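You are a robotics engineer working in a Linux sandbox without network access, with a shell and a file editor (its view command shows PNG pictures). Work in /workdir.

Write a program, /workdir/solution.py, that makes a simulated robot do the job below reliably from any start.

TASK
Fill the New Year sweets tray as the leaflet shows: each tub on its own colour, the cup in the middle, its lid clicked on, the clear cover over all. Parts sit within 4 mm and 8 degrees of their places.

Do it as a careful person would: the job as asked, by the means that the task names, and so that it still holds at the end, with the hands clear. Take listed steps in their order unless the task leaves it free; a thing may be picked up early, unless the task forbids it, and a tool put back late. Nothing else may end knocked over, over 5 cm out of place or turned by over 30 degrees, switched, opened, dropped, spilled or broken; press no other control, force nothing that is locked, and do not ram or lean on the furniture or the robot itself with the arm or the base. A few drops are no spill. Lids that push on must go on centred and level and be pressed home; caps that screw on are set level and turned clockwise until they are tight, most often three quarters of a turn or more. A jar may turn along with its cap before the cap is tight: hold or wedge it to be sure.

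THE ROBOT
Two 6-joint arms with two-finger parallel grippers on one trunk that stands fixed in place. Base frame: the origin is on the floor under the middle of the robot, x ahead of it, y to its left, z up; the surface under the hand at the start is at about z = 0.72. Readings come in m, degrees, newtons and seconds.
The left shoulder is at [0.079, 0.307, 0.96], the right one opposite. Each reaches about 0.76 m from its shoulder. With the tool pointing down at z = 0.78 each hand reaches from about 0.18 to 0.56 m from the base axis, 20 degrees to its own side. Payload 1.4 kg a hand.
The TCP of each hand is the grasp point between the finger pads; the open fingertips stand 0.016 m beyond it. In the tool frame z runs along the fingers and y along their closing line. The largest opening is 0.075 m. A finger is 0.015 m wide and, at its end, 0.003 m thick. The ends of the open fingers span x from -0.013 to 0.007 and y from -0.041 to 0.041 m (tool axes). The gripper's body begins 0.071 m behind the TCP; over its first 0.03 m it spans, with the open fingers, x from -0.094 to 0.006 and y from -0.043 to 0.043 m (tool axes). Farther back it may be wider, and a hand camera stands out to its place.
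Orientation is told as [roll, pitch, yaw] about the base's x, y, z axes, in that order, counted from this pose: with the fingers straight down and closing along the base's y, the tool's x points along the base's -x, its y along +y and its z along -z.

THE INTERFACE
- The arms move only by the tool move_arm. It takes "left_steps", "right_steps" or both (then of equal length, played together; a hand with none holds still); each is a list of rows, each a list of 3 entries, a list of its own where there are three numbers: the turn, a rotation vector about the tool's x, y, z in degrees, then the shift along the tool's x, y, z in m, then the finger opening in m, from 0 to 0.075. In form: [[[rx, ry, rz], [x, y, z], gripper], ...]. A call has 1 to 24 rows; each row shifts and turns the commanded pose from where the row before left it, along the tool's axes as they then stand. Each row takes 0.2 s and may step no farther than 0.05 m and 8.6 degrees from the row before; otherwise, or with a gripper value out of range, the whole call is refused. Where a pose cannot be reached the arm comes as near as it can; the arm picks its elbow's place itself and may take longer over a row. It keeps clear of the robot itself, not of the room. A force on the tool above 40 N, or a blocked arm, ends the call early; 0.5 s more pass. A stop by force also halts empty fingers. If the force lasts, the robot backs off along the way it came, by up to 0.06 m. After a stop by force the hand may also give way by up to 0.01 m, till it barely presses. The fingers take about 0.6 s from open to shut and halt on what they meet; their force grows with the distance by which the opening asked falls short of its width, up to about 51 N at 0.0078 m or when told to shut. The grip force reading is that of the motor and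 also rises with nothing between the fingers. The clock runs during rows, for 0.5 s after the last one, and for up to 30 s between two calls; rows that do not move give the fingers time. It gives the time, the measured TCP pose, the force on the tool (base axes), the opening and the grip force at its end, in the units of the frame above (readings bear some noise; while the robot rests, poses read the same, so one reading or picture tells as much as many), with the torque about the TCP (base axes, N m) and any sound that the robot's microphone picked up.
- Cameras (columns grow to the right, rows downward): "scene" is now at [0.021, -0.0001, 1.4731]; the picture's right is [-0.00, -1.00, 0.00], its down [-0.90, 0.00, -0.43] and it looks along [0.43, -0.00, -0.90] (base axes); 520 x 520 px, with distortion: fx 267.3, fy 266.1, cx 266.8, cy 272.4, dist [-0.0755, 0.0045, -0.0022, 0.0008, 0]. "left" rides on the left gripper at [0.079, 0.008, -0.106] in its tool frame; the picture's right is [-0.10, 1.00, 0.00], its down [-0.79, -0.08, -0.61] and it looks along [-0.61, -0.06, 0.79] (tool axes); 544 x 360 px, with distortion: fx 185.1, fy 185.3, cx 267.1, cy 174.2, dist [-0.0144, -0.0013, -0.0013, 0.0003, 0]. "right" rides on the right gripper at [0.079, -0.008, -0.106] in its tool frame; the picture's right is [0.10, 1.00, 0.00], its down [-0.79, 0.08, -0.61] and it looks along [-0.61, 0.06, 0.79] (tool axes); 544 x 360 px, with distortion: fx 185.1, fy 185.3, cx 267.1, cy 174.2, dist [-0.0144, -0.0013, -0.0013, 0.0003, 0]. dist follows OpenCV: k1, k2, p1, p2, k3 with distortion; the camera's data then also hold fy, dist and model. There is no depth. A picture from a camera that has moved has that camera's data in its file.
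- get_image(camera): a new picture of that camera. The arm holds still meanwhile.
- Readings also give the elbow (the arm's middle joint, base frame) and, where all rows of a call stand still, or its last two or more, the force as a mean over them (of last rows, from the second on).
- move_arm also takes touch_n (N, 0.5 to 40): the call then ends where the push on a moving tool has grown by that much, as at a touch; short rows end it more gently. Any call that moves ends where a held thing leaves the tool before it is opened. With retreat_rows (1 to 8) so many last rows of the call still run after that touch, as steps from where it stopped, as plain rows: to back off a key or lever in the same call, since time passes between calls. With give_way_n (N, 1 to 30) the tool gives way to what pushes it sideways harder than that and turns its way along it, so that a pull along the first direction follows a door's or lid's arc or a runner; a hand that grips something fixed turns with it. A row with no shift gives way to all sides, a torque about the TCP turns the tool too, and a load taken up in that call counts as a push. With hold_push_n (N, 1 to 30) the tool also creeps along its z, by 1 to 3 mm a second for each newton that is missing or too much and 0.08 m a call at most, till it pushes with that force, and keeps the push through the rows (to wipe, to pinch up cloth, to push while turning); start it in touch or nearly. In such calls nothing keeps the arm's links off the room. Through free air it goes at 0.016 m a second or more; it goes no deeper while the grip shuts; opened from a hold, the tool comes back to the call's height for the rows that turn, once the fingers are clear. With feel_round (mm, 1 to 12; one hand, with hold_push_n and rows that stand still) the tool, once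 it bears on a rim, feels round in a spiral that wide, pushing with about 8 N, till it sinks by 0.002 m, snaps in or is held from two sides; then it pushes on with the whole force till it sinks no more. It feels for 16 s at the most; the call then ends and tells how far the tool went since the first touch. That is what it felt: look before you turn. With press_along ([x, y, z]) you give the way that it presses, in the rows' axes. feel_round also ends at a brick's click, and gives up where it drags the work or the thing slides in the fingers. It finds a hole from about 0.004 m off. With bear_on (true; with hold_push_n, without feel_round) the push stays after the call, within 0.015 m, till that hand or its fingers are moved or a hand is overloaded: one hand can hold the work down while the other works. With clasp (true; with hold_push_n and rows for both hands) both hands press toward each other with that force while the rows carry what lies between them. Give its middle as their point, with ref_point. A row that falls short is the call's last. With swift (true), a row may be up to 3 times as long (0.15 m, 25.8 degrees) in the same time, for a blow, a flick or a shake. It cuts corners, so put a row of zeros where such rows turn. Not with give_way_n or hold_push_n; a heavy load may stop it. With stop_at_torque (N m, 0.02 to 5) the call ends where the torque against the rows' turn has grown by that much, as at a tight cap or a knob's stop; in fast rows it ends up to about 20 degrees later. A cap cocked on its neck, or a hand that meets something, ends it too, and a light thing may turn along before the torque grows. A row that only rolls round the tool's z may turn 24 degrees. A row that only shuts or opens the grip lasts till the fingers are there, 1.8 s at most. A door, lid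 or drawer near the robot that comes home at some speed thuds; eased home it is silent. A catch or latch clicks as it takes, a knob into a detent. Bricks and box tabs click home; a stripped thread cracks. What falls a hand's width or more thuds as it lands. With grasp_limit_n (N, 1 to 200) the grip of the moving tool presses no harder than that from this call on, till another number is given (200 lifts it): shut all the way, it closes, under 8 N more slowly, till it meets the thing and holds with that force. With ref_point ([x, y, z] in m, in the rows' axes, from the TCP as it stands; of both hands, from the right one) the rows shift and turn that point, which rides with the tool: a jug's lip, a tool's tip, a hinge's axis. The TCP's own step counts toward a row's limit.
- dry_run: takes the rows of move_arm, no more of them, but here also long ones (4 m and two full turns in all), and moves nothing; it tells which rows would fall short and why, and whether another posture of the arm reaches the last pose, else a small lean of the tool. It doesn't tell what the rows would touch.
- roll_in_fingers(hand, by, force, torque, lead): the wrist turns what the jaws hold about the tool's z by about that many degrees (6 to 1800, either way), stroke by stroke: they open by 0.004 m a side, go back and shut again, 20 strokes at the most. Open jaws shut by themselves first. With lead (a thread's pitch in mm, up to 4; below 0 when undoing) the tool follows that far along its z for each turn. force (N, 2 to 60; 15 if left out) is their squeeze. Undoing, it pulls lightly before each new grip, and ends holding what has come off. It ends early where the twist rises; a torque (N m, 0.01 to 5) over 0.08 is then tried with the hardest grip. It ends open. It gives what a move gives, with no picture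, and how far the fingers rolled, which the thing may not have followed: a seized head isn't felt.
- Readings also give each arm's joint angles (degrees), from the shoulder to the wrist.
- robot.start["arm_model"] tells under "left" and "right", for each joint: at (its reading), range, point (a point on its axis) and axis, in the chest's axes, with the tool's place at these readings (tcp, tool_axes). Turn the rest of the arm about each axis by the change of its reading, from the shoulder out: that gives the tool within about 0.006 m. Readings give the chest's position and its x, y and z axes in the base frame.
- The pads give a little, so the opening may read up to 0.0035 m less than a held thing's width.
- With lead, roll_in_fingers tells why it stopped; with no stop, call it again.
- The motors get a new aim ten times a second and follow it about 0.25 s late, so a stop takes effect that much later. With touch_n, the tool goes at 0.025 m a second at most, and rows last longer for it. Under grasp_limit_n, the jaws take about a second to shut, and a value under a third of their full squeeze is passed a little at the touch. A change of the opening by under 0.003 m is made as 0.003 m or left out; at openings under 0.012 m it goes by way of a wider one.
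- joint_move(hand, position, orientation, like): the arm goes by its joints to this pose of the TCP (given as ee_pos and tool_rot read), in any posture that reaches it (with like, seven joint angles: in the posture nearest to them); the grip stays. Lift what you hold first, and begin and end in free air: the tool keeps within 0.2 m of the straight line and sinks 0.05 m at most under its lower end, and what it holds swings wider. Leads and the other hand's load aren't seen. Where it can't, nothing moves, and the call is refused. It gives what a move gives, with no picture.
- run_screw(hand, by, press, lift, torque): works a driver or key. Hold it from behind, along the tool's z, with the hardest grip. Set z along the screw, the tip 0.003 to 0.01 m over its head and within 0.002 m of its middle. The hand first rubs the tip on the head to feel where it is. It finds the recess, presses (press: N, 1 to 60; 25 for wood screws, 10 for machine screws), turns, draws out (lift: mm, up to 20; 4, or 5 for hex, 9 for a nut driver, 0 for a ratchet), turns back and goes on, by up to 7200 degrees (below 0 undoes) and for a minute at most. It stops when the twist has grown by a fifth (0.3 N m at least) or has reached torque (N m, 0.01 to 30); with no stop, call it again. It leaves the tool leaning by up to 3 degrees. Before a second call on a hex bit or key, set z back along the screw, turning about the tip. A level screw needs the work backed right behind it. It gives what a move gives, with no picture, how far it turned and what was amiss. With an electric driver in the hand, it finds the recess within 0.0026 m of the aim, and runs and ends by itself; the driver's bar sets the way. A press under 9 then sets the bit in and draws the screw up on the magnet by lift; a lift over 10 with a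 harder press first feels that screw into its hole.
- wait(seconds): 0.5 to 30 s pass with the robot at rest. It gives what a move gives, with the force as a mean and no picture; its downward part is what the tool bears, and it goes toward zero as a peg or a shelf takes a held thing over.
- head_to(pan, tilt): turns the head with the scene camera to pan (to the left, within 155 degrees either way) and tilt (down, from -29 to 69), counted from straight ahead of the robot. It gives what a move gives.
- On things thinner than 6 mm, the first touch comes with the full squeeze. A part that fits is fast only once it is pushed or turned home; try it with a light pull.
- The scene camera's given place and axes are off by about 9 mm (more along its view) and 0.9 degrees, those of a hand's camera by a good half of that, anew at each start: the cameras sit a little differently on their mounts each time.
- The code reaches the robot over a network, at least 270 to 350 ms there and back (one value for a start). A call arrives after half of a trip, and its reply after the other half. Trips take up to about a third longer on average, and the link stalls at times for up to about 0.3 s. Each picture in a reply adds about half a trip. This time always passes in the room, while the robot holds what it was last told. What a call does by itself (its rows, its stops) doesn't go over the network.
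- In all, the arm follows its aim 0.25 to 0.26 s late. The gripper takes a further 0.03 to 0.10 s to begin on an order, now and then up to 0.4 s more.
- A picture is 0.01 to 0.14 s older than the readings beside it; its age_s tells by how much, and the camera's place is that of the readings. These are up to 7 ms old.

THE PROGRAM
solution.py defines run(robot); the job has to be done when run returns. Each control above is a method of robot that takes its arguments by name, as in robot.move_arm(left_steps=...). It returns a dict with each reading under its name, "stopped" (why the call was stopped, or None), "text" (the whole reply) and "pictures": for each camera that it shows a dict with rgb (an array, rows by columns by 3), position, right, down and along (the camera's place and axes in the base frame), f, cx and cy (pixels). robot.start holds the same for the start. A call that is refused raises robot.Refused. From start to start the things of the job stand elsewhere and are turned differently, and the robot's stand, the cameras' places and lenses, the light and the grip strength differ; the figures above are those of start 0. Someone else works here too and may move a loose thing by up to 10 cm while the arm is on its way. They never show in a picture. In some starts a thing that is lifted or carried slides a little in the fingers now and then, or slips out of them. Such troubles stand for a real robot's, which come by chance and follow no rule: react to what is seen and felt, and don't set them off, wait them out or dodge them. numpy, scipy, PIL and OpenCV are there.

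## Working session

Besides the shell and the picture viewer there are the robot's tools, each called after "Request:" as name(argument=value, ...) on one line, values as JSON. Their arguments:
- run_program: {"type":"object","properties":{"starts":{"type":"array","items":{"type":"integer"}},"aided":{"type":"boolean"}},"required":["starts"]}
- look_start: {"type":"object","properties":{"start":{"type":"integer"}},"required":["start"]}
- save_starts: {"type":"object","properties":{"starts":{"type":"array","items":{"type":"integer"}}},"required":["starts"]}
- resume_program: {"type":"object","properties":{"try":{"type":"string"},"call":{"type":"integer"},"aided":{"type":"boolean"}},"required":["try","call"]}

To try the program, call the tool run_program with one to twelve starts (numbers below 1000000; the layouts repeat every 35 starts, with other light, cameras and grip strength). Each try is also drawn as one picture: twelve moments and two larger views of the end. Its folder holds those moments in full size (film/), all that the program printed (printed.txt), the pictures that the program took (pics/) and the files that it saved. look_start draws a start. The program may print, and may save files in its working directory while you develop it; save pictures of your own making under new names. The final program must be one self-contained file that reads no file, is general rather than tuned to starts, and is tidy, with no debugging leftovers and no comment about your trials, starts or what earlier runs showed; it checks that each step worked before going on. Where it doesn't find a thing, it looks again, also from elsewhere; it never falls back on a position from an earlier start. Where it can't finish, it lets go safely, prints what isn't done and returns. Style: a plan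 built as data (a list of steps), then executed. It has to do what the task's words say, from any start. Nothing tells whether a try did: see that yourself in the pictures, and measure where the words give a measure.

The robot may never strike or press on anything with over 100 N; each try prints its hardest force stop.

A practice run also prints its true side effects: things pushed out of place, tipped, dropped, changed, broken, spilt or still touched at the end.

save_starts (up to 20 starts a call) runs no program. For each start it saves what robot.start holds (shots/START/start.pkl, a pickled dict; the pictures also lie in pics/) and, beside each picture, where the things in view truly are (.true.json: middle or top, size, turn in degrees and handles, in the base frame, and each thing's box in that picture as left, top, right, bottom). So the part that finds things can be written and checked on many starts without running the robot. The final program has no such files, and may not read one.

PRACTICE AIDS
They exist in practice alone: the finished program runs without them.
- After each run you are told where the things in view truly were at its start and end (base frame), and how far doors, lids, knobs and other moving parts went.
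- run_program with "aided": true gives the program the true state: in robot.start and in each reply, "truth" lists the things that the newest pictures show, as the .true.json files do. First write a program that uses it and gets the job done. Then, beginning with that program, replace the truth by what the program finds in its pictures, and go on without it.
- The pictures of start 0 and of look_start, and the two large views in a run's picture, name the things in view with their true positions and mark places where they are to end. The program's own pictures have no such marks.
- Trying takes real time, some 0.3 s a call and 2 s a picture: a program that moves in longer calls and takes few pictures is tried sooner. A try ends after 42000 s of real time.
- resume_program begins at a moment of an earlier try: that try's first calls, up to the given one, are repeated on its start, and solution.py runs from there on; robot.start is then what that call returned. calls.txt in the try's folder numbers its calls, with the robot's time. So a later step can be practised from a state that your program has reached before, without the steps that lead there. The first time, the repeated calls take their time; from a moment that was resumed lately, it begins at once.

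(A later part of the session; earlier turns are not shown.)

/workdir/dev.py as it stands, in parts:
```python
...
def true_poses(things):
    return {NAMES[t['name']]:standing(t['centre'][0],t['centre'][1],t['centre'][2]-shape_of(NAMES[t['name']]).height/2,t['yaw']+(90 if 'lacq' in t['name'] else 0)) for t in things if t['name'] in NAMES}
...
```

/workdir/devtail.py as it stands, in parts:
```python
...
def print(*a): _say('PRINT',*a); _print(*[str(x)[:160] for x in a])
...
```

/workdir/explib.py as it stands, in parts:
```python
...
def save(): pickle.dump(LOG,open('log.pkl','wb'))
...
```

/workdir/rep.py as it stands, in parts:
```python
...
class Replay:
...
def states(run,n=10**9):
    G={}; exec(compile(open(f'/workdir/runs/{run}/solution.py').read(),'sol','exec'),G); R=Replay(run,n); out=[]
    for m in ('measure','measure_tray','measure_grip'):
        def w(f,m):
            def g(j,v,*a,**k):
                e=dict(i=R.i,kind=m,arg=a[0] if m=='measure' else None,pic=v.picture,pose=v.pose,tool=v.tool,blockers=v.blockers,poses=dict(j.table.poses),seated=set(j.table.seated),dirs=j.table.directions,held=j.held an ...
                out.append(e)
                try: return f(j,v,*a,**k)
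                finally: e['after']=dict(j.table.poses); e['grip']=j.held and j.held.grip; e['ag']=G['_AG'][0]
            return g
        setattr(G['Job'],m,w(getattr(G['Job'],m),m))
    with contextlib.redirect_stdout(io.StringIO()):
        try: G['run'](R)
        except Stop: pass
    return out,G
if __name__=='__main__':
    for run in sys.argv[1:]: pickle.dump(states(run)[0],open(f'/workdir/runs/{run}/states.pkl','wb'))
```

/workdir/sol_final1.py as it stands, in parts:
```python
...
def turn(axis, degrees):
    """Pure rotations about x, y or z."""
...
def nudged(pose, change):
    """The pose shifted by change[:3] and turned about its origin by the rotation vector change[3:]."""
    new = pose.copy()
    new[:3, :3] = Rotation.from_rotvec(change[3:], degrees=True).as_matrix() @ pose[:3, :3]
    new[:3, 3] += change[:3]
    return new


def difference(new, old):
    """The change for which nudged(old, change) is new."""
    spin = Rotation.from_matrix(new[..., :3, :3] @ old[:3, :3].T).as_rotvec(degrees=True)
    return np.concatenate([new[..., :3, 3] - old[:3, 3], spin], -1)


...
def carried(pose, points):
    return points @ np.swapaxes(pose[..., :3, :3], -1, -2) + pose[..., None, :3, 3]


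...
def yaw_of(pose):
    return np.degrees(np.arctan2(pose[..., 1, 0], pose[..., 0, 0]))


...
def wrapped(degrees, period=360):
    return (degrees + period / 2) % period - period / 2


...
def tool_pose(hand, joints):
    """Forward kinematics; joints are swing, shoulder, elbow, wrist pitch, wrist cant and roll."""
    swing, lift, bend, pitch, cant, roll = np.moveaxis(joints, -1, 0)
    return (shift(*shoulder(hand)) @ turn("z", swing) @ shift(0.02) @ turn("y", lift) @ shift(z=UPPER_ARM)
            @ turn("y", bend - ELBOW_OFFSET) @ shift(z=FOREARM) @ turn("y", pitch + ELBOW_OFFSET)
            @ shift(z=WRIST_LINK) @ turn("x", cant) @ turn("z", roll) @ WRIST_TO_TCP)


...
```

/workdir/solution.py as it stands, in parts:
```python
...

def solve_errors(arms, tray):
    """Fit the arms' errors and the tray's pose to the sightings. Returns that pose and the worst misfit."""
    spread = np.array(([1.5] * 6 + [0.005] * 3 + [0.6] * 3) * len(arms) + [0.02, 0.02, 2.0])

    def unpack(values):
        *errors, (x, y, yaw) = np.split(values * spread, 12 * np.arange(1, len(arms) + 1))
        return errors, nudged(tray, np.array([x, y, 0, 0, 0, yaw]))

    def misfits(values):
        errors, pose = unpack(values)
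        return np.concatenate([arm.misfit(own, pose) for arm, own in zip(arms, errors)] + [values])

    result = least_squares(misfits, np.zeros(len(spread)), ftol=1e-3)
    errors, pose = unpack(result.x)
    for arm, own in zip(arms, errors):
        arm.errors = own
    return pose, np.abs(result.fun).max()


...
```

```bash
cd /workdir; cat > t61.py <<'E'
from dev import *
np.set_printoptions(precision=1)
out=pickle.load(open('v/cal1008.pkl','rb'))
true=true_poses(list(out[13]['truth'].values()))['tray']
print(true.round(3))
for ai in (0,1):
    A=[out[k]['arms'][ai] for k in (13,27)]
    S=A[0]['sight']+A[1]['sight']; q,seen=map(np.array,zip(*S)); hand=A[0]['hand']; told=A[0]['told']
    tr=true@turn('z',60*round(wrapped(yaw_of(out[13]['res'][0])-yaw_of(true))/60))
    print(hand,'raw misses')
    for a,b in zip(q,difference(tool_pose(hand,q)@told@seen,tr)): print('  ',a,b*[1e3,1e3,1e3,1,1,1])
    for sj in (1.5,10):
        sp=np.array([sj]*6+[.005]*3+[.6]*3)
        def res(v,full=False):
            e=v*sp; m=nudged(told,e[6:]); d=difference(tool_pose(hand,q+e[:6])@m@seen,tr)
            if full: return d
            return np.r_[(d/([.0006]*3+[.25]*3)).ravel(),carried(m,A[0]['tips'][None])[0]/.0005,v]
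        r=least_squares(res,np.zeros(12)); print(sj,(r.x*sp)*([1]*6+[1e3]*3+[1]*3),r.fun[-15:-12])
        for a,b in zip(q,res(r.x,True)): print('  ',a,b*[1e3,1e3,1e3,1,1,1])
E
OMP_NUM_THREADS=1 timeout 300 python t61.py; cat runs/027_start1008/pics/062_right.json; python - <<'E'
from PIL import Image
ims=[Image.open(f'/workdir/runs/027_start1008/pics/{n}_right.png') for n in ('049','054','059','062','070','075')]
W=Image.new('RGB',(544*3,720))
for k,i in enumerate(ims): W.paste(i,(k%3*544,k//3*360))
W.save('/workdir/v/a.png')
E
```

```text
[[1.  0.  0.  0.5]
 [0.  1.  0.  0. ]
 [0.  0.  1.  0.7]
 [0.  0.  0.  1. ]]
left raw misses
   [-31.1  48.6  67.5  49.5  -4.1 -15.6] [ 8.6 -9.4 -6.3 -2.7  0.   2.1]
   [-17.7  27.3 101.1  29.8  14.8 -98.5] [ 7.8 -2.6 -5.1 -2.9 -0.6  2.1]
   [-35.6  22.7 105.9  22.   -9.  -19.5] [ 10.5 -12.6  -2.1  -3.3   0.4   1.6]
   [-24.7  49.5  52.7  66.4  12.9  47.5] [  2.8 -14.5  -5.4  -2.2   0.9   2.3]
   [-34.   28.9  92.8  37.5   0.   84.7] [ -0.7 -15.4  -6.9  -2.4   0.4   2.2]
   [-11.4  37.7  84.3  45.1  35.   98. ] [ -0.1 -14.3   0.1  -1.2   1.1   1.9]
   [-31.9  47.1  70.3  46.8  -2.3 -16.6] [  7.8 -10.1  -6.5  -2.7   0.2   2. ]
   [ -29.5   25.5   97.8   35.9   -2.7 -103.9] [ 7.  -3.3 -5.9 -2.6 -1.   2. ]
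   [-43.4  55.1  46.7  70.8 -17.9  16.9] [  3.7 -12.1 -11.   -2.6  -0.1   2.4]
   [-25.1  48.   56.4  65.3  12.6  48. ] [  2.6 -14.4  -5.8  -2.2   0.9   2.4]
   [-34.   27.3  95.8  36.4   0.1  84.6] [ -0.4 -15.2  -7.1  -2.3   0.5   2.1]
   [-11.2  35.3  88.   43.6  34.9  99. ] [ -0.2 -14.4  -0.   -1.3   1.1   1.9]
1.5 [-0.2  0.3 -0.7  1.3 -1.3  2.5  6.4 -2.5 -8.7 -0.6 -0.1 -0. ] [-4.5  1.   1.4]
   [-31.1  48.6  67.5  49.5  -4.1 -15.6] [-1.2  0.4 -0.3 -0.1 -0.2 -0.1]
   [-17.7  27.3 101.1  29.8  14.8 -98.5] [ 0.4  1.5 -0.3 -0.6 -0.4 -0.1]
   [-35.6  22.7 105.9  22.   -9.  -19.5] [ 1.1 -1.1  0.9 -0.2 -0.1  0.1]
   [-24.7  49.5  52.7  66.4  12.9  47.5] [-0.8  2.1 -0.6 -0.4  0.   0. ]
   [-34.   28.9  92.8  37.5   0.   84.7] [ 0.1 -1.5  0.6 -0.5 -0.4 -0. ]
   [-11.4  37.7  84.3  45.1  35.   98. ] [ 0.2  0.7 -0.3  0.  -0.1  0.1]
   [-31.9  47.1  70.3  46.8  -2.3 -16.6] [-1.2 -0.2 -0.2 -0.1 -0.1 -0.2]
   [ -29.5   25.5   97.8   35.9   -2.7 -103.9] [-0.4 -0.2 -0.1  0.  -0.6 -0.1]
   [-43.4  55.1  46.7  70.8 -17.9  16.9] [-1.4  0.5 -0.  -0.1 -0.4 -0. ]
   [-25.1  48.   56.4  65.3  12.6  48. ] [-0.9  1.5 -0.7 -0.5  0.   0.1]
   [-34.   27.3  95.8  36.4   0.1  84.6] [ 0.2 -1.8  0.5 -0.4 -0.3 -0. ]
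   [-11.2  35.3  88.   43.6  34.9  99. ] [ 0.1  0.4 -0.3  0.  -0.1  0.2]
10 [-0.2  0.3 -0.7  1.3 -1.3  2.8  6.5 -3.  -8.7 -0.5 -0.1 -0.3] [-4.5  0.7  1.4]
   [-31.1  48.6  67.5  49.5  -4.1 -15.6] [-1.2  0.4 -0.3 -0.1 -0.2 -0.1]
   [-17.7  27.3 101.1  29.8  14.8 -98.5] [ 0.4  1.5 -0.3 -0.6 -0.4 -0.1]
   [-35.6  22.7 105.9  22.   -9.  -19.5] [ 1.1 -1.1  1.  -0.2 -0.1  0.1]
   [-24.7  49.5  52.7  66.4  12.9  47.5] [-0.8  2.1 -0.6 -0.4  0.1  0. ]
   [-34.   28.9  92.8  37.5   0.   84.7] [ 0.1 -1.6  0.6 -0.5 -0.3 -0. ]
   [-11.4  37.7  84.3  45.1  35.   98. ] [ 0.2  0.7 -0.3  0.  -0.1  0.1]
   [-31.9  47.1  70.3  46.8  -2.3 -16.6] [-1.2 -0.2 -0.2 -0.1 -0.1 -0.2]
   [ -29.5   25.5   97.8   35.9   -2.7 -103.9] [-0.4 -0.2 -0.1  0.  -0.6 -0.1]
   [-43.4  55.1  46.7  70.8 -17.9  16.9] [-1.4  0.6 -0.  -0.1 -0.4 -0. ]
   [-25.1  48.   56.4  65.3  12.6  48. ] [-0.9  1.5 -0.7 -0.5  0.   0.1]
   [-34.   27.3  95.8  36.4   0.1  84.6] [ 0.2 -1.9  0.5 -0.4 -0.3 -0.1]
   [-11.2  35.3  88.   43.6  34.9  99. ] [ 0.1  0.4 -0.3  0.  -0.1  0.2]
right raw misses
   [37.9 52.  49.  63.9  1.9  7.8] [-11.3 -25.2   1.2  -2.3   2.7  -1.5]
   [ 34.5  31.1  90.7  37.3  -5.8 -65. ] [ -3.8 -27.6  -9.1  -2.3   3.7  -1.6]
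   [ 51.3  61.   37.5  78.4  24.3 -54.3] [  1.  -29.8  11.7  -3.1   1.6  -1.5]
   [ 31.3  59.6  34.2  79.   -8.1 -39.7] [-11.  -32.7   6.   -2.1   3.2  -2.2]
   [53.6 57.3 49.6 68.8 35.8 44.6] [ -1.5 -19.6   4.9  -2.9   1.1  -0.5]
   [32.9 34.4 82.8 46.9  3.  96.4] [ -6.4 -16.5  -5.4  -2.5   2.6  -1.7]
   [ 47.7  44.1  68.   49.1  16.5 -12. ] [ -4.7 -27.3  -0.7  -2.5   2.2  -1.2]
   [ 39.9  46.3  77.3  40.2   4.2 -78.8] [  2.6 -24.9  -0.7  -2.8   3.4  -1.6]
   [ 31.7  67.2  32.6  71.8  -9.1 -39.7] [ -7.6 -30.5   8.   -2.4   3.4  -2.3]
   [ 27.   35.6  85.6  36.9 -14.8 -26.1] [ -9.6 -22.4  -8.5  -1.6   4.1  -1.5]
   [53.1 60.2 43.9 70.6 34.7 44.2] [ -1.7 -19.8   4.8  -2.9   1.3  -0.7]
   [33.2 37.  80.  47.5  3.2 97.1] [ -6.  -15.4  -4.4  -2.5   2.7  -1.6]
1.5 [ 0.9 -1.8  3.3 -4.8 -1.4 -0.2 -5.   2.3  5.4  0.9  0.1 -0.4] [-1.4  0.6 -7. ]
   [37.9 52.  49.  63.9  1.9  7.8] [-0.3  1.6  0.8 -0.1  0.5  0.2]
   [ 34.5  31.1  90.7  37.3  -5.8 -65. ] [-1.   0.1 -5.4  0.6  0.8  0.2]
   [ 51.3  61.   37.5  78.4  24.3 -54.3] [ 4.1  0.1  4.2  0.2 -0.1  0.3]
   [ 31.3  59.6  34.2  79.   -8.1 -39.7] [-0.  -3.2  5.7  0.4  0.3 -0.7]
   [53.6 57.3 49.6 68.8 35.8 44.6] [ 4.4  2.8  0.8 -0.5  0.3  0.6]
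   [32.9 34.4 82.8 46.9  3.  96.4] [-1.7  1.1 -4.5 -0.2  1.3  0.3]
   [ 47.7  44.1  68.   49.1  16.5 -12. ] [ 1.5  0.4 -2.2  0.   0.2  0.5]
   [ 39.9  46.3  77.3  40.2   4.2 -78.8] [ 1.8 -0.2 -1.1  0.4  0.9  0.4]
   [ 31.7  67.2  32.6  71.8  -9.1 -39.7] [ 0.7 -3.4  7.1  0.1  0.4 -0.8]
   [ 27.   35.6  85.6  36.9 -14.8 -26.1] [-2.5  2.1 -3.6  0.4  0.9  0.1]
   [53.1 60.2 43.9 70.6 34.7 44.2] [ 4.9  3.3  0.9 -0.6  0.5  0.5]
   [33.2 37.  80.  47.5  3.2 97.1] [-1.2  2.  -3.7 -0.1  1.4  0.3]
10 [ 0.9 -1.9  3.4 -4.9 -1.4 -0.2 -5.1  2.3  5.4  0.8  0.1 -0.4] [-1.4  0.6 -7. ]
   [37.9 52.  49.  63.9  1.9  7.8] [-0.2  1.6  0.8 -0.1  0.5  0.2]
   [ 34.5  31.1  90.7  37.3  -5.8 -65. ] [-1.1 -0.  -5.4  0.6  0.7  0.2]
   [ 51.3  61.   37.5  78.4  24.3 -54.3] [ 4.1  0.2  4.2  0.3 -0.1  0.3]
   [ 31.3  59.6  34.2  79.   -8.1 -39.7] [ 0.1 -3.2  5.7  0.4  0.2 -0.7]
   [53.6 57.3 49.6 68.8 35.8 44.6] [ 4.4  2.8  0.8 -0.5  0.3  0.6]
   [32.9 34.4 82.8 46.9  3.  96.4] [-1.7  1.1 -4.5 -0.1  1.3  0.3]
   [ 47.7  44.1  68.   49.1  16.5 -12. ] [ 1.5  0.4 -2.2  0.1  0.2  0.5]
   [ 39.9  46.3  77.3  40.2   4.2 -78.8] [ 1.7 -0.3 -1.1  0.5  0.9  0.4]
   [ 31.7  67.2  32.6  71.8  -9.1 -39.7] [ 0.8 -3.4  7.1  0.2  0.4 -0.8]
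   [ 27.   35.6  85.6  36.9 -14.8 -26.1] [-2.6  2.  -3.7  0.4  0.9  0.2]
   [53.1 60.2 43.9 70.6 34.7 44.2] [ 4.9  3.3  0.9 -0.6  0.5  0.5]
   [33.2 37.  80.  47.5  3.2 97.1] [-1.3  1.9 -3.7 -0.1  1.4  0.3]
{"position": [0.4622, -0.1459, 0.9821], "right": [-0.9747, 0.2231, 0.0088], "down": [0.1543, 0.645, 0.7486], "along": [0.1613, 0.7309, -0.663], "f": 185.1, "cx": 267.1, "cy": 174.2, "fy": 185.3, "dist": [-0.0144, -0.0013, -0.0013, 0.0003, 0], "model": "radial", "age_s": 0.124}
```

View /workdir/v/a.png

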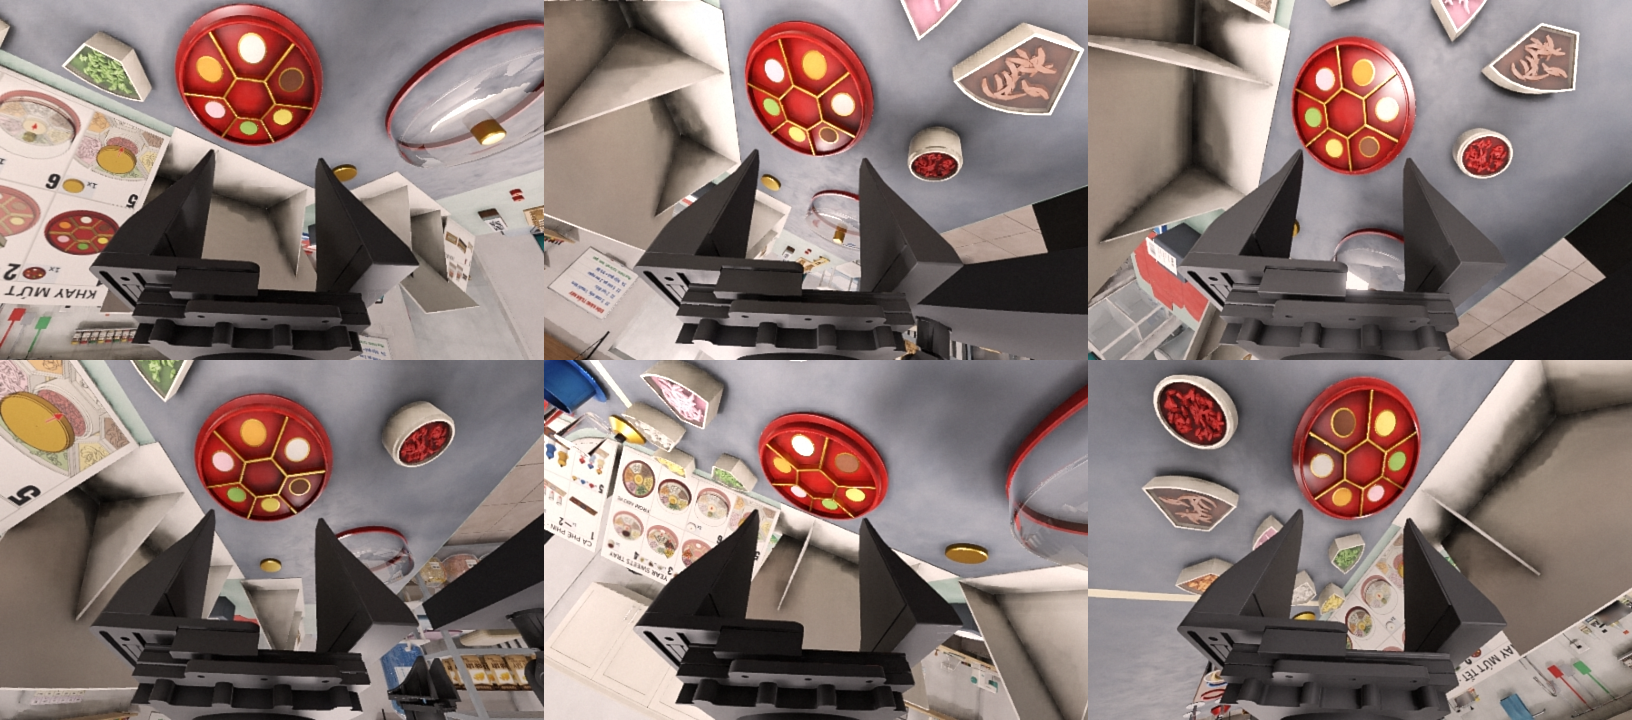

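```bash
cd /workdir; ls -d runs/*/log.pkl | wc -l; ls -d runs/02[345]*/log.pkl runs/01[78]*/log.pkl | tr '\n' ' '; cat > t62.py <<'E'
import sys,io,contextlib,pickle,numpy as np,glob,os
from rep import Replay,Stop
def cal_state(run):
    G={}; exec(compile(open(f'/workdir/runs/{run}/solution.py').read(),'sol','exec'),G); R=Replay(run,130); out=[]
    f=G['solve_errors']
    def g(arms,tray):
        r=f(arms,tray)
        if all(a.fingertips is not None for a in arms):
            out.append(dict(i=R.i,arms=[dict(hand=a.hand,sight=list(a.sightings),tips=a.fingertips,told=a.told_mount,err=a.errors.copy()) for a in arms],tray=tray,res=r,truth=dict(G['_TRUE']))); raise Stop
        return r
    G['solve_errors']=g
    with contextlib.redirect_stdout(io.StringIO()):
        try: G['run'](R)
        except Stop: pass
    return out
from multiprocessing import Pool
def one(run):
    try: return run,cal_state(run)
    except BaseException as e: return run,repr(e)
if __name__=='__main__':
    runs=[p.split('/')[1] for p in sorted(glob.glob('runs/02[3457]*/log.pkl')+glob.glob('runs/01[78]*/log.pkl'))]
    D={}
    for run,o in Pool(2).imap(one,runs):
        if isinstance(o,list) and o: D[run]=o[0]; print(run,round(o[0]['res'][1],1),end='; ',flush=True)
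        else: print(run,o,end='; ')
    pickle.dump(D,open('v/cals.pkl','wb'))
E
OMP_NUM_THREADS=1 timeout 570 python t62.py
```

```text
70
runs/017_start13/log.pkl runs/017_start16/log.pkl runs/017_start22/log.pkl runs/017_start23/log.pkl runs/017_start33/log.pkl runs/017_start6/log.pkl runs/017_start7/log.pkl runs/017_start9/log.pkl runs/018_start35/log.pkl runs/018_start36/log.pkl runs/018_start37/log.pkl runs/018_start38/log.pkl runs/018_start45/log.pkl runs/018_start46/log.pkl runs/018_start47/log.pkl runs/018_start49/log.pkl runs/018_start50/log.pkl runs/018_start52/log.pkl runs/018_start53/log.pkl runs/018_start69/log.pkl runs/023_start46/log.pkl runs/023_start47/log.pkl runs/023_start54/log.pkl runs/023_start55/log.pkl runs/023_start56/log.pkl runs/023_start59/log.pkl runs/023_start60/log.pkl runs/023_start61/log.pkl runs/023_start62/log.pkl runs/023_start63/log.pkl runs/023_start64/log.pkl runs/023_start69/log.pkl runs/024_start39/log.pkl runs/024_start40/log.pkl runs/024_start41/log.pkl runs/024_start42/log.pkl runs/024_start43/log.pkl runs/024_start44/log.pkl runs/024_start57/log.pkl runs/024_start58/log.pkl runs/024_start65/log.pkl runs/024_start66/log.pkl runs/024_start67/log.pkl runs/024_start68/log.pkl runs/025_start116/log.pkl runs/025_start46/log.pkl runs/025_start74/log.pkl runs/025_start81/log.pkl 017_start13 3.1; 017_start16 2.5; 017_start22 3.2; 017_start23 2.9; 017_start33 2.8; 017_start6 3.9; 017_start7 2.4; 017_start9 3.2; 018_start35 3.1; 018_start36 3.2; 018_start37 2.8; 018_start38 2.8; 018_start45 3.6; 018_start46 2.8; 018_start47 2.8; 018_start49 3.6; 018_start50 2.8; 018_start52 3.1; 018_start53 3.3; 018_start69 4.0; 023_start46 2.9; 023_start47 2.9; 023_start54 2.2; 023_start55 3.0; 023_start56 7.5; 023_start59 3.2; 023_start60 2.8; 023_start61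 2.3; 023_start62 3.0; 023_start63 3.1; 023_start64 2.9; 023_start69 2.9; 024_start39 3.3; 024_start40 3.6; 024_start41 3.2; 024_start42 2.9; 024_start43 2.8; 024_start44 2.6; 024_start57 3.4; 024_start58 2.6; 024_start65 2.4; 024_start66 3.1; 024_start67 3.4; 024_start68 2.8; 025_start116 2.6; 025_start46 2.9; 025_start74 3.4; 025_start81 3.1; 027_start1008 8.7; 
```

```bash
cd /workdir; cat src/a_geometry.py; cat src/b_vision.py
```

```text
"""Fill the New Year sweets tray: six tubs, the cup, its lid and the clear cover.

The head camera finds the things roughly. Each arm then calibrates itself on the tray and on its
own fingers, and its hand camera measures each thing before it is gripped, while it is held and
after it is set down. Poses are 4 x 4 matrices in the base frame; units are m, degrees and N.
"""
from collections import Counter, defaultdict
from contextlib import suppress
from dataclasses import dataclass, replace
from functools import cache, cached_property
from itertools import product

import cv2
import numpy as np
from scipy import ndimage
from scipy.optimize import least_squares, linear_sum_assignment
from scipy.spatial import ConvexHull
from scipy.spatial.transform import Rotation


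class Trouble(Exception):
    """A step did not go as planned; the executor looks again and tries anew."""


# ---------------------------------------------------------------- poses

inverse, norm = np.linalg.inv, np.linalg.norm
UP = np.array([0.0, 0.0, 1.0])


def shift(x=0.0, y=0.0, z=0.0):
    """Pure translations; the arguments broadcast."""
    xyz = np.stack(np.broadcast_arrays(x, y, z), -1)
    pose = np.tile(np.eye(4), xyz.shape[:-1] + (1, 1))
    pose[..., :3, 3] = xyz
    return pose


def turn(axis, degrees):
    """Pure rotations about x, y or z."""
    angle = np.radians(degrees)
    i, j = {"x": (1, 2), "y": (2, 0), "z": (0, 1)}[axis]
    pose = np.tile(np.eye(4), np.shape(angle) + (1, 1))
    pose[..., i, i] = pose[..., j, j] = np.cos(angle)
    pose[..., j, i], pose[..., i, j] = np.sin(angle), -np.sin(angle)
    return pose


def standing(x, y, z, yaw=0.0):
    return shift(x, y, z) @ turn("z", yaw)


def nudged(pose, change):
    """The pose shifted by change[:3] and turned about its origin by the rotation vector change[3:]."""
    new = pose.copy()
    new[:3, :3] = Rotation.from_rotvec(change[3:], degrees=True).as_matrix() @ pose[:3, :3]
    new[:3, 3] += change[:3]
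    return new


def difference(new, old):
    """The change for which nudged(old, change) is new."""
    spin = Rotation.from_matrix(new[..., :3, :3] @ old[:3, :3].T).as_rotvec(degrees=True)
    return np.concatenate([new[..., :3, 3] - old[:3, 3], spin], -1)


def angle_between(one, other):
    trace = (one[..., :3, :3] * other[..., :3, :3]).sum((-1, -2))
    return np.degrees(np.arccos(np.clip((trace - 1) / 2, -1, 1)))


def is_near(one, other, distance, angle):
    return norm(one[:3, 3] - other[:3, 3]) < distance and angle_between(one, other) < angle


def carried(pose, points):
    return points @ np.swapaxes(pose[..., :3, :3], -1, -2) + pose[..., None, :3, 3]


def upright(pose, z):
    return standing(*pose[:2, 3], z, yaw_of(pose))


def yaw_of(pose):
    return np.degrees(np.arctan2(pose[..., 1, 0], pose[..., 0, 0]))


def tilt_of(pose):
    return np.degrees(np.arccos(np.clip(pose[..., 2, 2], -1, 1)))


def wrapped(degrees, period=360):
    return (degrees + period / 2) % period - period / 2


def heading(degrees):
    angle = np.radians(degrees)
    return np.stack([np.cos(angle), np.sin(angle), np.zeros_like(angle)], -1)


def unit(vectors):
    return vectors / np.maximum(norm(vectors, axis=-1, keepdims=True), 1e-12)


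def span(low, high, step):
    return np.arange(low, high + step / 2, step)


def lattice(*axes):
    """All combinations of the given values, one a row."""
    return np.array(list(product(*axes)), float)


# ---------------------------------------------------------------- the things

TABLE = 0.72
TRAY_FLOOR, TRAY_TOP, SEAT_DISTANCE, LID_SEAT = 0.0067, 0.019, 0.0602, 0.040
SPOTS = 0.0602 * heading(30.0 + 60 * np.arange(6)) + 0.0064 * UP


@dataclass
class Edge:
    """Points on a line that a picture shows as a step (inner side higher) or a ridge in a channel."""
    channel: str
    points: np.ndarray
    outward: np.ndarray
    ridge: float = 0.0
    along: np.ndarray = None

    def __post_init__(self):
        if self.along is None:
            self.along = np.cross(UP, self.outward)

    def edges(self, eye):
        return [self]


@dataclass
class Wall:
    """A wall on a foot line; its profile lists (growth, height). A tall one has corners for its flanks."""
    foot: Edge
    profile: list
    corners: np.ndarray = None

    def edges(self, eye):
        """Its silhouette as seen from eye, which is given in the thing's frame."""
        foot, steps, eye = self.foot, np.array(self.profile), eye[..., None, :]
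        sight = eye - foot.points - UP * steps[:, 1].mean()
        slope = -(sight * foot.outward).sum(-1) / np.maximum(sight[..., 2], 0.005)
        grow, z = np.moveaxis(steps[np.argmax(steps[:, 0] + slope[..., None] * steps[:, 1], -1)], -1, 0)
        yield Edge(foot.channel, foot.points + grow[..., None] * foot.outward + z[..., None] * UP, foot.outward)
        if self.corners is not None:
            bearing = (unit((self.corners - eye) * [1, 1, 0]) * np.cross(eye, UP)).sum(-1)
            ends = self.corners[np.stack([bearing.argmin(-1), bearing.argmax(-1)], -1).repeat(6, -1)]
            heights = np.tile(np.linspace(steps[0, 1] + 0.003, steps[-1, 1] - 0.003, 6), 2)
            yield Edge("any", ends + heights[:, None] * UP, unit(ends), along=UP + 0 * ends)


@dataclass(eq=False)
class Shape:
    """A thing's form in its own frame, whose origin is the middle of its foot.

    Features are edges and walls. Solids are convex, given by their corners; of a clear thing, the
    first one is the clear part. Face points lie on its coloured top and halo points just beside it.
    It is gripped across its width with that force, the fingertips at the height hold.
    A picture that shows it reaches the least merit and the least agreement.
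    """
    features: list
    solids: list
    face: np.ndarray = None
    halo: np.ndarray = None
    width: float = 0.0
    hold: float = 0.0
    force: float = 12.0
    least_merit: float = 0.33
    least_agreement: float = 0.55
    is_round: bool = True
    is_clear: bool = False

    @cached_property
    def planes(self):
        return [planes_around(corners) for corners in self.solids]

    @cached_property
    def corners(self):
        return np.vstack(self.solids)

    @property
    def height(self):
        return self.corners[:, 2].max()

    @property
    def radius(self):
        return norm(self.corners[:, :2], axis=1).max()

    def edges(self, eye):
        return [edge for feature in self.features for edge in feature.edges(eye)]


@dataclass
class Assembly:
    """Shapes at fixed poses, seen as one body."""
    parts: list

    def edges(self, eye):
        eye = eye.reshape(-1, 3).mean(0)
        for shape, pose in self.parts:
            others = solids_of([part for part in self.parts if part[1] is not pose])
            for edge in shape.edges(carried(inverse(pose), eye[None])[0]):
                points, axes = carried(pose, edge.points), pose[:3, :3].T
                seen = unhidden(eye, points, others)
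                yield Edge(edge.channel, points[seen], edge.outward[seen] @ axes, edge.ridge, edge.along[seen] @ axes)


def planes_around(corners):
    return np.unique(ConvexHull(corners).equations.round(6), axis=0)


def solids_of(parts):
    """The planes of all opaque solids of these (shape, pose) pairs."""
    return [planes @ inverse(pose) for shape, pose in parts for planes in shape.planes[shape.is_clear:]]


def unhidden(eye, points, solids):
    """Which points have none of the solids between them and the eye."""
    seen = np.ones(points.shape[:-1], bool)
    for planes in solids:
        start = planes[:, :3] @ eye + planes[:, 3] - 0.001
        rate = (points - eye) @ planes[:, :3].T
        cross = -start / np.where(np.abs(rate) < 1e-9, 1e-9, rate)
        enter, leave = np.where(rate < 0, cross, 0).max(-1), np.where(rate >= 0, cross, 1).min(-1)
        seen &= enter >= np.minimum(leave, 1)
    return seen


def circle(channel, radius, z=0.0, count=40, middle=0.0, ridge=0.0):
    outward = heading(np.arange(count) * 360 / count)
    return Edge(channel, middle + radius * outward + z * UP, outward, ridge)


def ring(radius, z=0.0, count=40):
    return circle("", radius, z, count).points


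def straight(channel, start, end, count, ridge=0.0, outward=None):
    along = np.tile(unit(end - start), (count, 1))
    points = start + np.linspace(0.1, 0.9, count)[:, None] * (end - start)
    return Edge(channel, points, np.cross(along, UP) if outward is None else 0 * along + outward, ridge, along)


def joined(edges):
    parts = [np.concatenate([getattr(edge, name) for edge in edges]) for name in ("points", "outward", "along")]
    return Edge(edges[0].channel, parts[0], parts[1], edges[0].ridge, parts[2])


def facing_in(edge):
    return replace(edge, outward=-edge.outward)


def prism(points, low, high):
    return np.vstack([points + low * UP, points + high * UP])


def disc(radius, z):
    return np.vstack([ring(share * radius, z, 8) for share in (0.4, 1)])


def wedge_corners(inset, z=0.0):
    """The corners of a tub, first along its curved side; x points from the flat side to that one."""
    radius, flat, gap = 0.0874 - inset, 0.0335 + inset, 0.0026 + inset
    half_angle = 30 - np.degrees(np.arcsin(gap / radius))
    half_flat = (flat / 2 - gap) / np.cos(np.radians(30))
    arc = radius * heading(np.linspace(-half_angle, half_angle, 9))
    return np.vstack([arc, [flat, half_flat, 0], [flat, -half_flat, 0]]) + [-(0.0874 + 0.0335) / 2, 0, z]


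def wedge(channel, inset, z=0.0, ridge=0.0):
    corners = wedge_corners(inset, z)
    return joined([straight(channel, start, end, count, ridge)
                   for start, end, count in zip(corners, np.roll(corners, -1, 0), [2] * 8 + [10, 7, 10])])


def tray_lines():
    corners = heading(np.arange(7) * 60.0)
    top = 0.018 * UP
    ribs = [straight("gold", top + 0.0352 * a, top + end, count, ridge=0.003)
            for a, b in zip(corners, corners[1:]) for end, count in ((0.0352 * b, 6), (0.089 * a, 9))]
    return [joined(ribs), joined([circle("green", 0.0164, count=12, middle=spot) for spot in SPOTS])]


TRAY = Shape([Wall(circle("red", 0.0998, count=72), [(0, 0.005), (0, 0.0058), (-0.009, 0.0182)]), *tray_lines()],
             [prism(ring(0.0995), 0, TRAY_FLOOR), prism(ring(0.0925), 0, TRAY_TOP)],
             ring(0.094, 0.009), ring(0.11, 0.012))
TUB = Shape([Wall(wedge("green", 0), [(-0.002, 0), (0, 0.0028), (0.0004, 0.0342)], wedge_corners(0)),
             wedge("white", 0.0008, 0.034, ridge=0.002), facing_in(wedge("white", 0.0018, 0.034))],
            [prism(wedge_corners(0), 0, 0.034)], np.vstack([wedge_corners(0.009, 0.034), disc(0.01, 0.034)]),
            wedge("", -0.01, 0.034).points, width=0.054, hold=0.019, is_round=False)
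CUP = Shape([Wall(circle("green", 0.028), [(0, 0.0035), (0, 0.04), (-0.0025, 0.0466)], ring(0.028)),
             circle("white", 0.0246, 0.0463, ridge=0.002)],
            [prism(ring(0.028, count=24), 0, 0.046)], disc(0.017, 0.046), ring(0.029, 0.046),
            width=0.056, hold=0.033, least_agreement=0.5)
LID = Shape([Wall(circle("gold", 0.0284), [(-0.0005, 0.0005), (0, 0.0088), (-0.0015, 0.0103)])],
            [prism(ring(0.0285, count=24), 0, 0.011)], disc(0.023, 0.011), ring(0.036, 0.011),
            width=0.057, hold=0.002, least_merit=0.6)
COVER = Shape([Wall(circle("gold", 0.012, count=24), [(0, 0.0575), (0, 0.0767), (-0.001, 0.0775)]),
               Wall(facing_in(circle("red", 0.0935)), [(0, 0), (0, 0.009)]),
               Wall(circle("any", 0.095), [(0, 0), (0, 0.054)])],
              [prism(ring(0.097), 0, 0.057), prism(ring(0.013, count=24), 0.057, 0.078)],
              disc(0.007, 0.075), ring(0.022, 0.075),
              width=0.026, hold=0.062, force=25.0, least_merit=0.5, least_agreement=0.42, is_clear=True)

# Each thing's shape and the tint of its face against the mat: logs of red/green, blue/green and brightness.
THINGS = {
    "tray": (TRAY, (1.10, -0.10, -0.70)),
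    "green tub": (TUB, (-0.17, -0.46, -0.08)),
    "pink tub": (TUB, (0.19, 0.02, 0.52)),
    "orange tub": (TUB, (0.39, -0.43, 0.08)),
    "white tub": (TUB, (0.04, -0.08, 0.48)),
    "brown tub": (TUB, (0.26, -0.15, -0.16)),
    "yellow tub": (TUB, (0.11, -0.55, 0.31)),
    "cup": (CUP, (1.06, -0.08, -0.50)),
    "lid": (LID, (0.23, -0.93, -0.15)),
    "cover": (COVER, (0.26, -0.92, -0.19)),
}
SHAPES = {name: shape for name, (shape, _) in THINGS.items()}
TUBS = [name for name, shape in SHAPES.items() if shape is TUB]


# ---------------------------------------------------------------- seeing

CELL = 0.004
CELL_X, CELL_Y = span(0.16, 0.88, CELL), span(-0.68, 0.68, CELL)
CELLS = lattice(CELL_X, CELL_Y, [TABLE]).reshape(len(CELL_X), len(CELL_Y), 3)

# How far a fit may move a thing that stands level, may lie anyhow, or is held.
UPRIGHT = (0.005, 0.005, 0.001, 0.4, 0.4, 5)
ANYHOW = (0.005, 0.005, 0.005, 4, 4, 5)
HELD = (0.0007, 0.002, 0.001, 1.5, 1, 1.5)


def cell_index(points):
    index = np.round((points[..., :2] - CELLS[0, 0, :2]) / CELL).astype(int)
    return tuple(np.moveaxis(np.clip(index, 0, np.array(CELLS.shape[:2]) - 1), -1, 0))


class View:
    """A picture, the pose of its camera, and the channels in which edges are sought."""

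    def __init__(self, picture):
        self.picture = picture
        self.pose = shift(*picture["position"])
        axes = np.array([picture["right"], picture["down"], picture["along"]]).T
        self.pose[:3, :3] = Rotation.from_matrix(axes).as_matrix()
        self.rgb = cv2.GaussianBlur(picture["rgb"].astype(np.float32), (0, 0), 0.6)
        level = cv2.GaussianBlur(self.rgb.max(-1), (0, 0), 10) + 25
        red, green, blue = self.colours = np.moveaxis(self.rgb, -1, 0) / level
        self.channels = {"white": 1.2 * np.minimum(green, blue), "green": 1.5 * green, "dark": -green,
                         "red": 1.5 * (red - green), "gold": 2 * (green - blue)}
        du, dv = (cv2.Sobel(np.log(self.rgb + 25), -1, *order) / 8 for order in ((1, 0), (0, 1)))
        self.gradients = [part.sum(-1) for part in (du * du - dv * dv, 2 * du * dv, du * du + dv * dv)]
        self.blockers = []

    @property
    def eye(self):
        return self.pose[:3, 3]

    def pixels(self, points):
        local = (points - self.eye) @ self.pose[:3, :3]
        depth = np.maximum(local[..., 2], 1e-3)
        x, y = np.clip(local[..., 0] / depth, -2, 2), np.clip(local[..., 1] / depth, -2, 2)
        lens = self.picture
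        k1, k2, p1, p2, k3 = lens["dist"]
        rr = x * x + y * y
        radial = 1 + rr * (k1 + rr * (k2 + rr * k3))
        u = x * radial + 2 * p1 * x * y + p2 * (rr + 2 * x * x)
        v = y * radial + 2 * p2 * x * y + p1 * (rr + 2 * y * y)
        return np.stack([lens["f"] * u + lens["cx"], lens["fy"] * v + lens["cy"]], -1)

    def shows(self, points, blockers=()):
        """Which points lie in the picture with nothing in front of them."""
        pixels = self.pixels(points)
        inside = ((pixels > 4) & (pixels < np.array(self.rgb.shape[1::-1]) - 5)).all(-1)
        return inside & unhidden(self.eye, points, [*self.blockers, *blockers])

    def raw_tints(self, points):
        pixels = self.pixels(points)
        red, green, blue = (np.log(sample(self.rgb[..., k], pixels) + 12) for k in range(3))
        return np.stack([red - green, blue - green, (red + green + blue) / 3], -1)

    @cached_property
    def mat(self):
        """For each cell of the table: whether it shows the bare mat, and the mat's tint round it."""
        tints, shown = cv2.GaussianBlur(self.raw_tints(CELLS), (0, 0), 1), self.shows(CELLS)
        greys = tints[shown & (np.abs(CELLS - [0.4, 0, TABLE]) < [0.18, 0.4, 1]).all(-1)][::5]
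        greys = greys[(np.abs(greys[:, :2]) < 0.3).all(1) & (greys[:, 2] > 4.2)]
        if len(greys) < 20:
            raise Trouble("the mat is not in view")
        alike = norm((greys[:, None] - greys[::10]) / [0.03, 0.03, 0.15], axis=-1) < 1
        local = usual = greys[alike[:, alike.sum(0).argmax()]].mean(0)
        for darker, brighter in ((0.5, 0.2), (0.4, 0.17)):
            off = tints - local
            grey = (norm(off[..., :2], axis=-1) < 0.08) & (off[..., 2] > -darker) & (off[..., 2] < brighter)
            patches, _ = ndimage.label(ndimage.binary_opening(grey & shown))
            bare = (patches > 0) & (np.bincount(patches.ravel())[patches] * CELL ** 2 > 0.004)
            share = cv2.GaussianBlur(bare * 1.0, (0, 0), 0.05 / CELL)[..., None]
            local = usual + cv2.GaussianBlur(bare[..., None] * (tints - usual), (0, 0), 0.05 / CELL) / (share + 0.01)
        return bare, local

    def tints(self, points):
        return self.raw_tints(points) - self.mat[1][cell_index(points)]

    def traced(self, edge, poses):
        """An edge's points in the base frame, their pixels and the outward normals there."""
        points = carried(poses, edge.points)
        axes = np.swapaxes(poses[..., :3, :3], -1, -2)
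        pixels = self.pixels(points)
        normal = unit(self.pixels(points + 1e-4 * edge.along @ axes) - pixels)[..., ::-1] * [1, -1]
        side = ((self.pixels(points + 1e-4 * edge.outward @ axes) - pixels) * normal).sum(-1)
        return points, pixels, normal * np.sign(side)[..., None]

    def contrast(self, edge, pixels, normal, points, slack=0.0):
        """How strongly the picture shows that kind of edge at these pixels."""
        reach = normal * (1.0 + slack)
        if edge.channel == "any":
            return norm([sample(part, pixels - reach) - sample(part, pixels + reach) for part in self.colours], axis=0)
        channel = self.channels[edge.channel]
        if not edge.ridge:
            return sample(channel, pixels - reach) - sample(channel, pixels + reach)
        width = edge.ridge * self.picture["f"] / norm(points - self.eye, axis=-1)
        reach = normal * (np.maximum(0.8 * width, 1.8) + slack)[..., None]
        sides = sample(channel, pixels - reach), sample(channel, pixels + reach)
        return 1.5 * (sample(channel, pixels) - 0.3 * np.maximum(*sides) - 0.35 * (sides[0] + sides[1]))


def sample(image, pixels):
    return ndimage.map_coordinates(image, [pixels[..., 1], pixels[..., 0]], order=1, mode="nearest")


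def scores(view, shape, poses, blockers=(), slack=0.0, least_seen=0.3):
    """For each pose, how well the picture shows the shape's edges there: about 0 to 1.

    Half of it is for the kind of edge, half for its direction; slack widens both, in pixels.
    It falls off where less than the share least_seen of the edges is in sight.
    """
    straight_on, aslant, strength = (cv2.GaussianBlur(part, (0, 0), 0.7 + 0.5 * slack) for part in view.gradients)
    results = []
    for batch in np.array_split(poses, len(poses) // 1000 + 1):
        total, count, most = 0.0, 0.0, 0
        for edge in shape.edges(carried(inverse(batch), view.eye[None])[:, 0]):
            points, pixels, normal = view.traced(edge, batch)
            seen, (u, v) = view.shows(points, blockers), np.moveaxis(normal, -1, 0)
            kind = np.tanh(view.contrast(edge, pixels, normal, points, slack) / 0.2)
            direction = sample(straight_on, pixels) * (u * u - v * v) + sample(aslant, pixels) * 2 * u * v
            total = total + ((kind + direction / (sample(strength, pixels) + 0.002)) / 2 * seen).sum(-1)
            count, most = count + seen.sum(-1), most + seen.shape[-1]
        results.append(total / np.maximum(count, least_seen * most))
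    return np.concatenate(results)


def search(view, shape, pose, reach, step, yaws=(0,), heights=(0,), blockers=()):
    """The best of the poses within reach of this one, turned by those yaws and raised by those heights."""
    dx, dy, dz, yaw = lattice(span(-reach, reach, step), span(-reach, reach, step), heights, yaws).T
    poses = shift(dx, dy, dz) @ pose @ turn("z", yaw)
    slack = 0.4 * step * view.picture["f"] / norm(pose[:3, 3] - view.eye)
    return poses[np.argmax(scores(view, shape, poses, blockers, slack))]


def edge_hits(view, shape, pose, reach, blockers):
    """Per visible model point: its place on the thing, and the nearest edge's pixel, normal and weight."""
    offsets = span(-reach, reach, 0.25)
    hits = []
    for edge in shape.edges(carried(inverse(pose), view.eye[None])[0]):
        points, pixels, normal = view.traced(edge, pose)
        track = pixels[:, None] + offsets[:, None] * normal[:, None]
        response = view.contrast(edge, track, normal[:, None], points[:, None])
        peak = np.zeros(response.shape, bool)
        peak[:, 1:-1] = (response[:, 1:-1] >= response[:, :-2]) & (response[:, 1:-1] > response[:, 2:])
        merit = np.where(peak, np.clip(response, 0, 0.6), 0) * np.exp(-0.5 * (offsets / (0.7 * reach)) ** 2)
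        rows, best = np.arange(len(points)), merit.argmax(1)
        weight = np.where(peak[rows, best], np.clip((response[rows, best] - 0.04) / 0.1, 0, 1), 0)
        seen = view.shows(points, blockers)
        hits.append([edge.points[seen], track[rows, best][seen], normal[seen], weight[seen]])
    return [np.concatenate(column) for column in zip(*hits)]


def fit(view, shape, pose, spread, blockers=(), reaches=(5, 3, 2, 2)):
    """Move the shape onto its edges; spread says how far it may stray along and about its own axes.

    Returns the pose and the share of the visible edges that agree with it.
    """
    spread, change, first = np.array(spread), np.zeros(6), pose
    for reach in reaches:
        points, targets, normal, weight = edge_hits(view, shape, pose, reach, blockers)
        if weight.sum() < 8:
            return pose, 0.0

        def misses(amount):
            return ((view.pixels(carried(first @ nudged(shift(), amount * spread), points)) - targets) * normal).sum(-1)

        for _ in range(4):
            miss = misses(change)
            slope = np.stack([(misses(change + 1e-3 * axis) - miss) / 1e-3 for axis in np.eye(6)], 1)
            trust = weight / (1 + (miss / (0.3 * reach)) ** 2) / 0.8 ** 2
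            change = change - np.linalg.solve(slope.T * trust @ slope + np.eye(6), slope.T @ (trust * miss) + change)
        pose = first @ nudged(shift(), change * spread)
    return pose, float(((np.abs(misses(change)) < 1.0) * weight).sum() / max(len(weight), 25))


def tint_errors(name, tints, shade=1.0):
    """How far tints lie from the thing's own, which bright light may pale; 1 is the usual limit.

    In the shade of a hand, the brightness may be off by so many times more.
    """
    shape, own = THINGS[name]
    limits = {TUB: (0.12, 0.13, 0.3), CUP: (0.4, 0.2, 0.6), TRAY: (0.6, 0.3, 1.2)}.get(shape, (0.3, 0.55, 1.8))
    tints, own = (np.divide(values, limits) / [1, 1, shade] for values in (tints, own))
    return norm(tints - np.clip(tints @ own / (own @ own), 0.8, 1.05)[..., None] * own, axis=-1)


def has_own_colour(view, name, pose, blockers, shade=1.0):
    """Whether what is in sight of the thing's face, if anything, has its tint."""
    face = carried(pose, SHAPES[name].face)
    face = face[view.shows(face, blockers)]
    return not len(face) or tint_errors(name, np.median(view.tints(face), 0), shade) < 1.5


def stencil(shape, yaw):
    """A filter over the cells: the mean just outside the shape's face less the mean inside it."""
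    size = int(shape.radius / CELL) + 7
    kernel = np.zeros((2 * size + 1, 2 * size + 1))
    for points, sign in ((shape.halo, 1), (shape.face, -1)):
        index = np.round(carried(turn("z", yaw), points)[:, :2] / CELL).astype(int) + size
        np.add.at(kernel, tuple(index.T), sign / len(points))
    return kernel


def merit(view, name, pose, blockers=()):
    """How well the picture shows the thing at this pose, by its edges and its colour."""
    shape = SHAPES[name]
    tints = view.tints(carried(pose, shape.face))
    error = max(tint_errors(name, np.median(tints, 0)) - 0.6, 0) + (shape is LID) * 2 * tints[:, 2].std()
    return scores(view, shape, pose[None], blockers, least_seen=0.55)[0] - 0.5 * error


def shake(view, shape, pose, blockers):
    """Seek the pose of a thing that may lie askew: shake the best poses so far about their tops, less and less."""
    random, top = np.random.default_rng(0), shift(z=shape.face[:, 2].mean())
    poses = pose[None] @ top
    sight = unit(poses[0, :3, 3] - view.eye)
    for scale in (1, 0.7, 0.45, 0.25):
        poses, steps = poses[random.integers(len(poses), size=700)], scale * random.normal(size=(700, 7))
        poses[:, :3, 3] += 0.004 * steps[:, :3] + 0.012 * steps[:, 3:4] * sight
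        poses[:, :3, :3] @= Rotation.from_rotvec(steps[:, 4:] * [11, 11, 7], degrees=True).as_matrix()
        feet = poses @ inverse(top)
        sunk = np.maximum(TABLE - 0.002 - carried(feet, shape.corners)[..., 2].min(-1), 0)
        poses = poses[np.argsort(30 * sunk - scores(view, shape, feet, blockers, 3 * scale, least_seen=0.9))[:20]]
    return poses[0] @ inverse(top)


def discover(view, name, blockers=(), handicaps=0.0, heights=None):
    """Seek a thing in the whole view: level on the mat, or lying anyhow at about one of these heights.

    The handicaps of the cells count against it. Returns its likeliest pose, or None.
    """
    shape, places = SHAPES[name], CELLS + np.reshape(heights or [0], (-1, 1, 1, 1)) * UP
    raised, handicaps = places + UP * shape.face[:, 2].mean(), np.broadcast_to(handicaps, CELLS.shape[:2])
    yaws = {TUB: span(0, 350, 10), TRAY: span(-30, 25, 5)}.get(shape, [0.0])
    contrasts = np.array([np.max([cv2.filter2D(errors, -1, stencil(shape, yaw)) for yaw in yaws], 0)
                          for errors in np.minimum(tint_errors(name, view.tints(raised)), 1.6)]) * view.shows(raised)
    if not heights:
        contrasts *= np.minimum(cv2.GaussianBlur(view.mat[0] * 1.0, (0, 0), (shape.radius + 0.01) / CELL) / 0.3, 1)
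    contrasts -= handicaps
    best, found = shape.least_merit + (0.2 if heights else 0.12), None
    for _ in range(10):
        peak = np.unravel_index(contrasts.argmax(), contrasts.shape)
        contrast = contrasts[peak]
        if contrast < 0.15 or best > shape.least_merit + 0.5:
            break
        contrasts[peak[0]][norm(CELLS - CELLS[peak[1:]], axis=-1) < 0.035] = 0
        pose = search(view, shape, shift(*places[peak]), 0.0175, 0.0035, yaws, blockers=blockers)
        if heights:
            pose = shake(view, shape, pose, blockers)
        pose, _ = fit(view, shape, pose, ANYHOW if heights else UPRIGHT, blockers, reaches=(3, 2, 2))
        worth = merit(view, name, pose, blockers) + 0.3 * min(contrast, 0.6) - handicaps[peak[1:]]
        if worth > best:
            best, found = worth, pose
    return found
```

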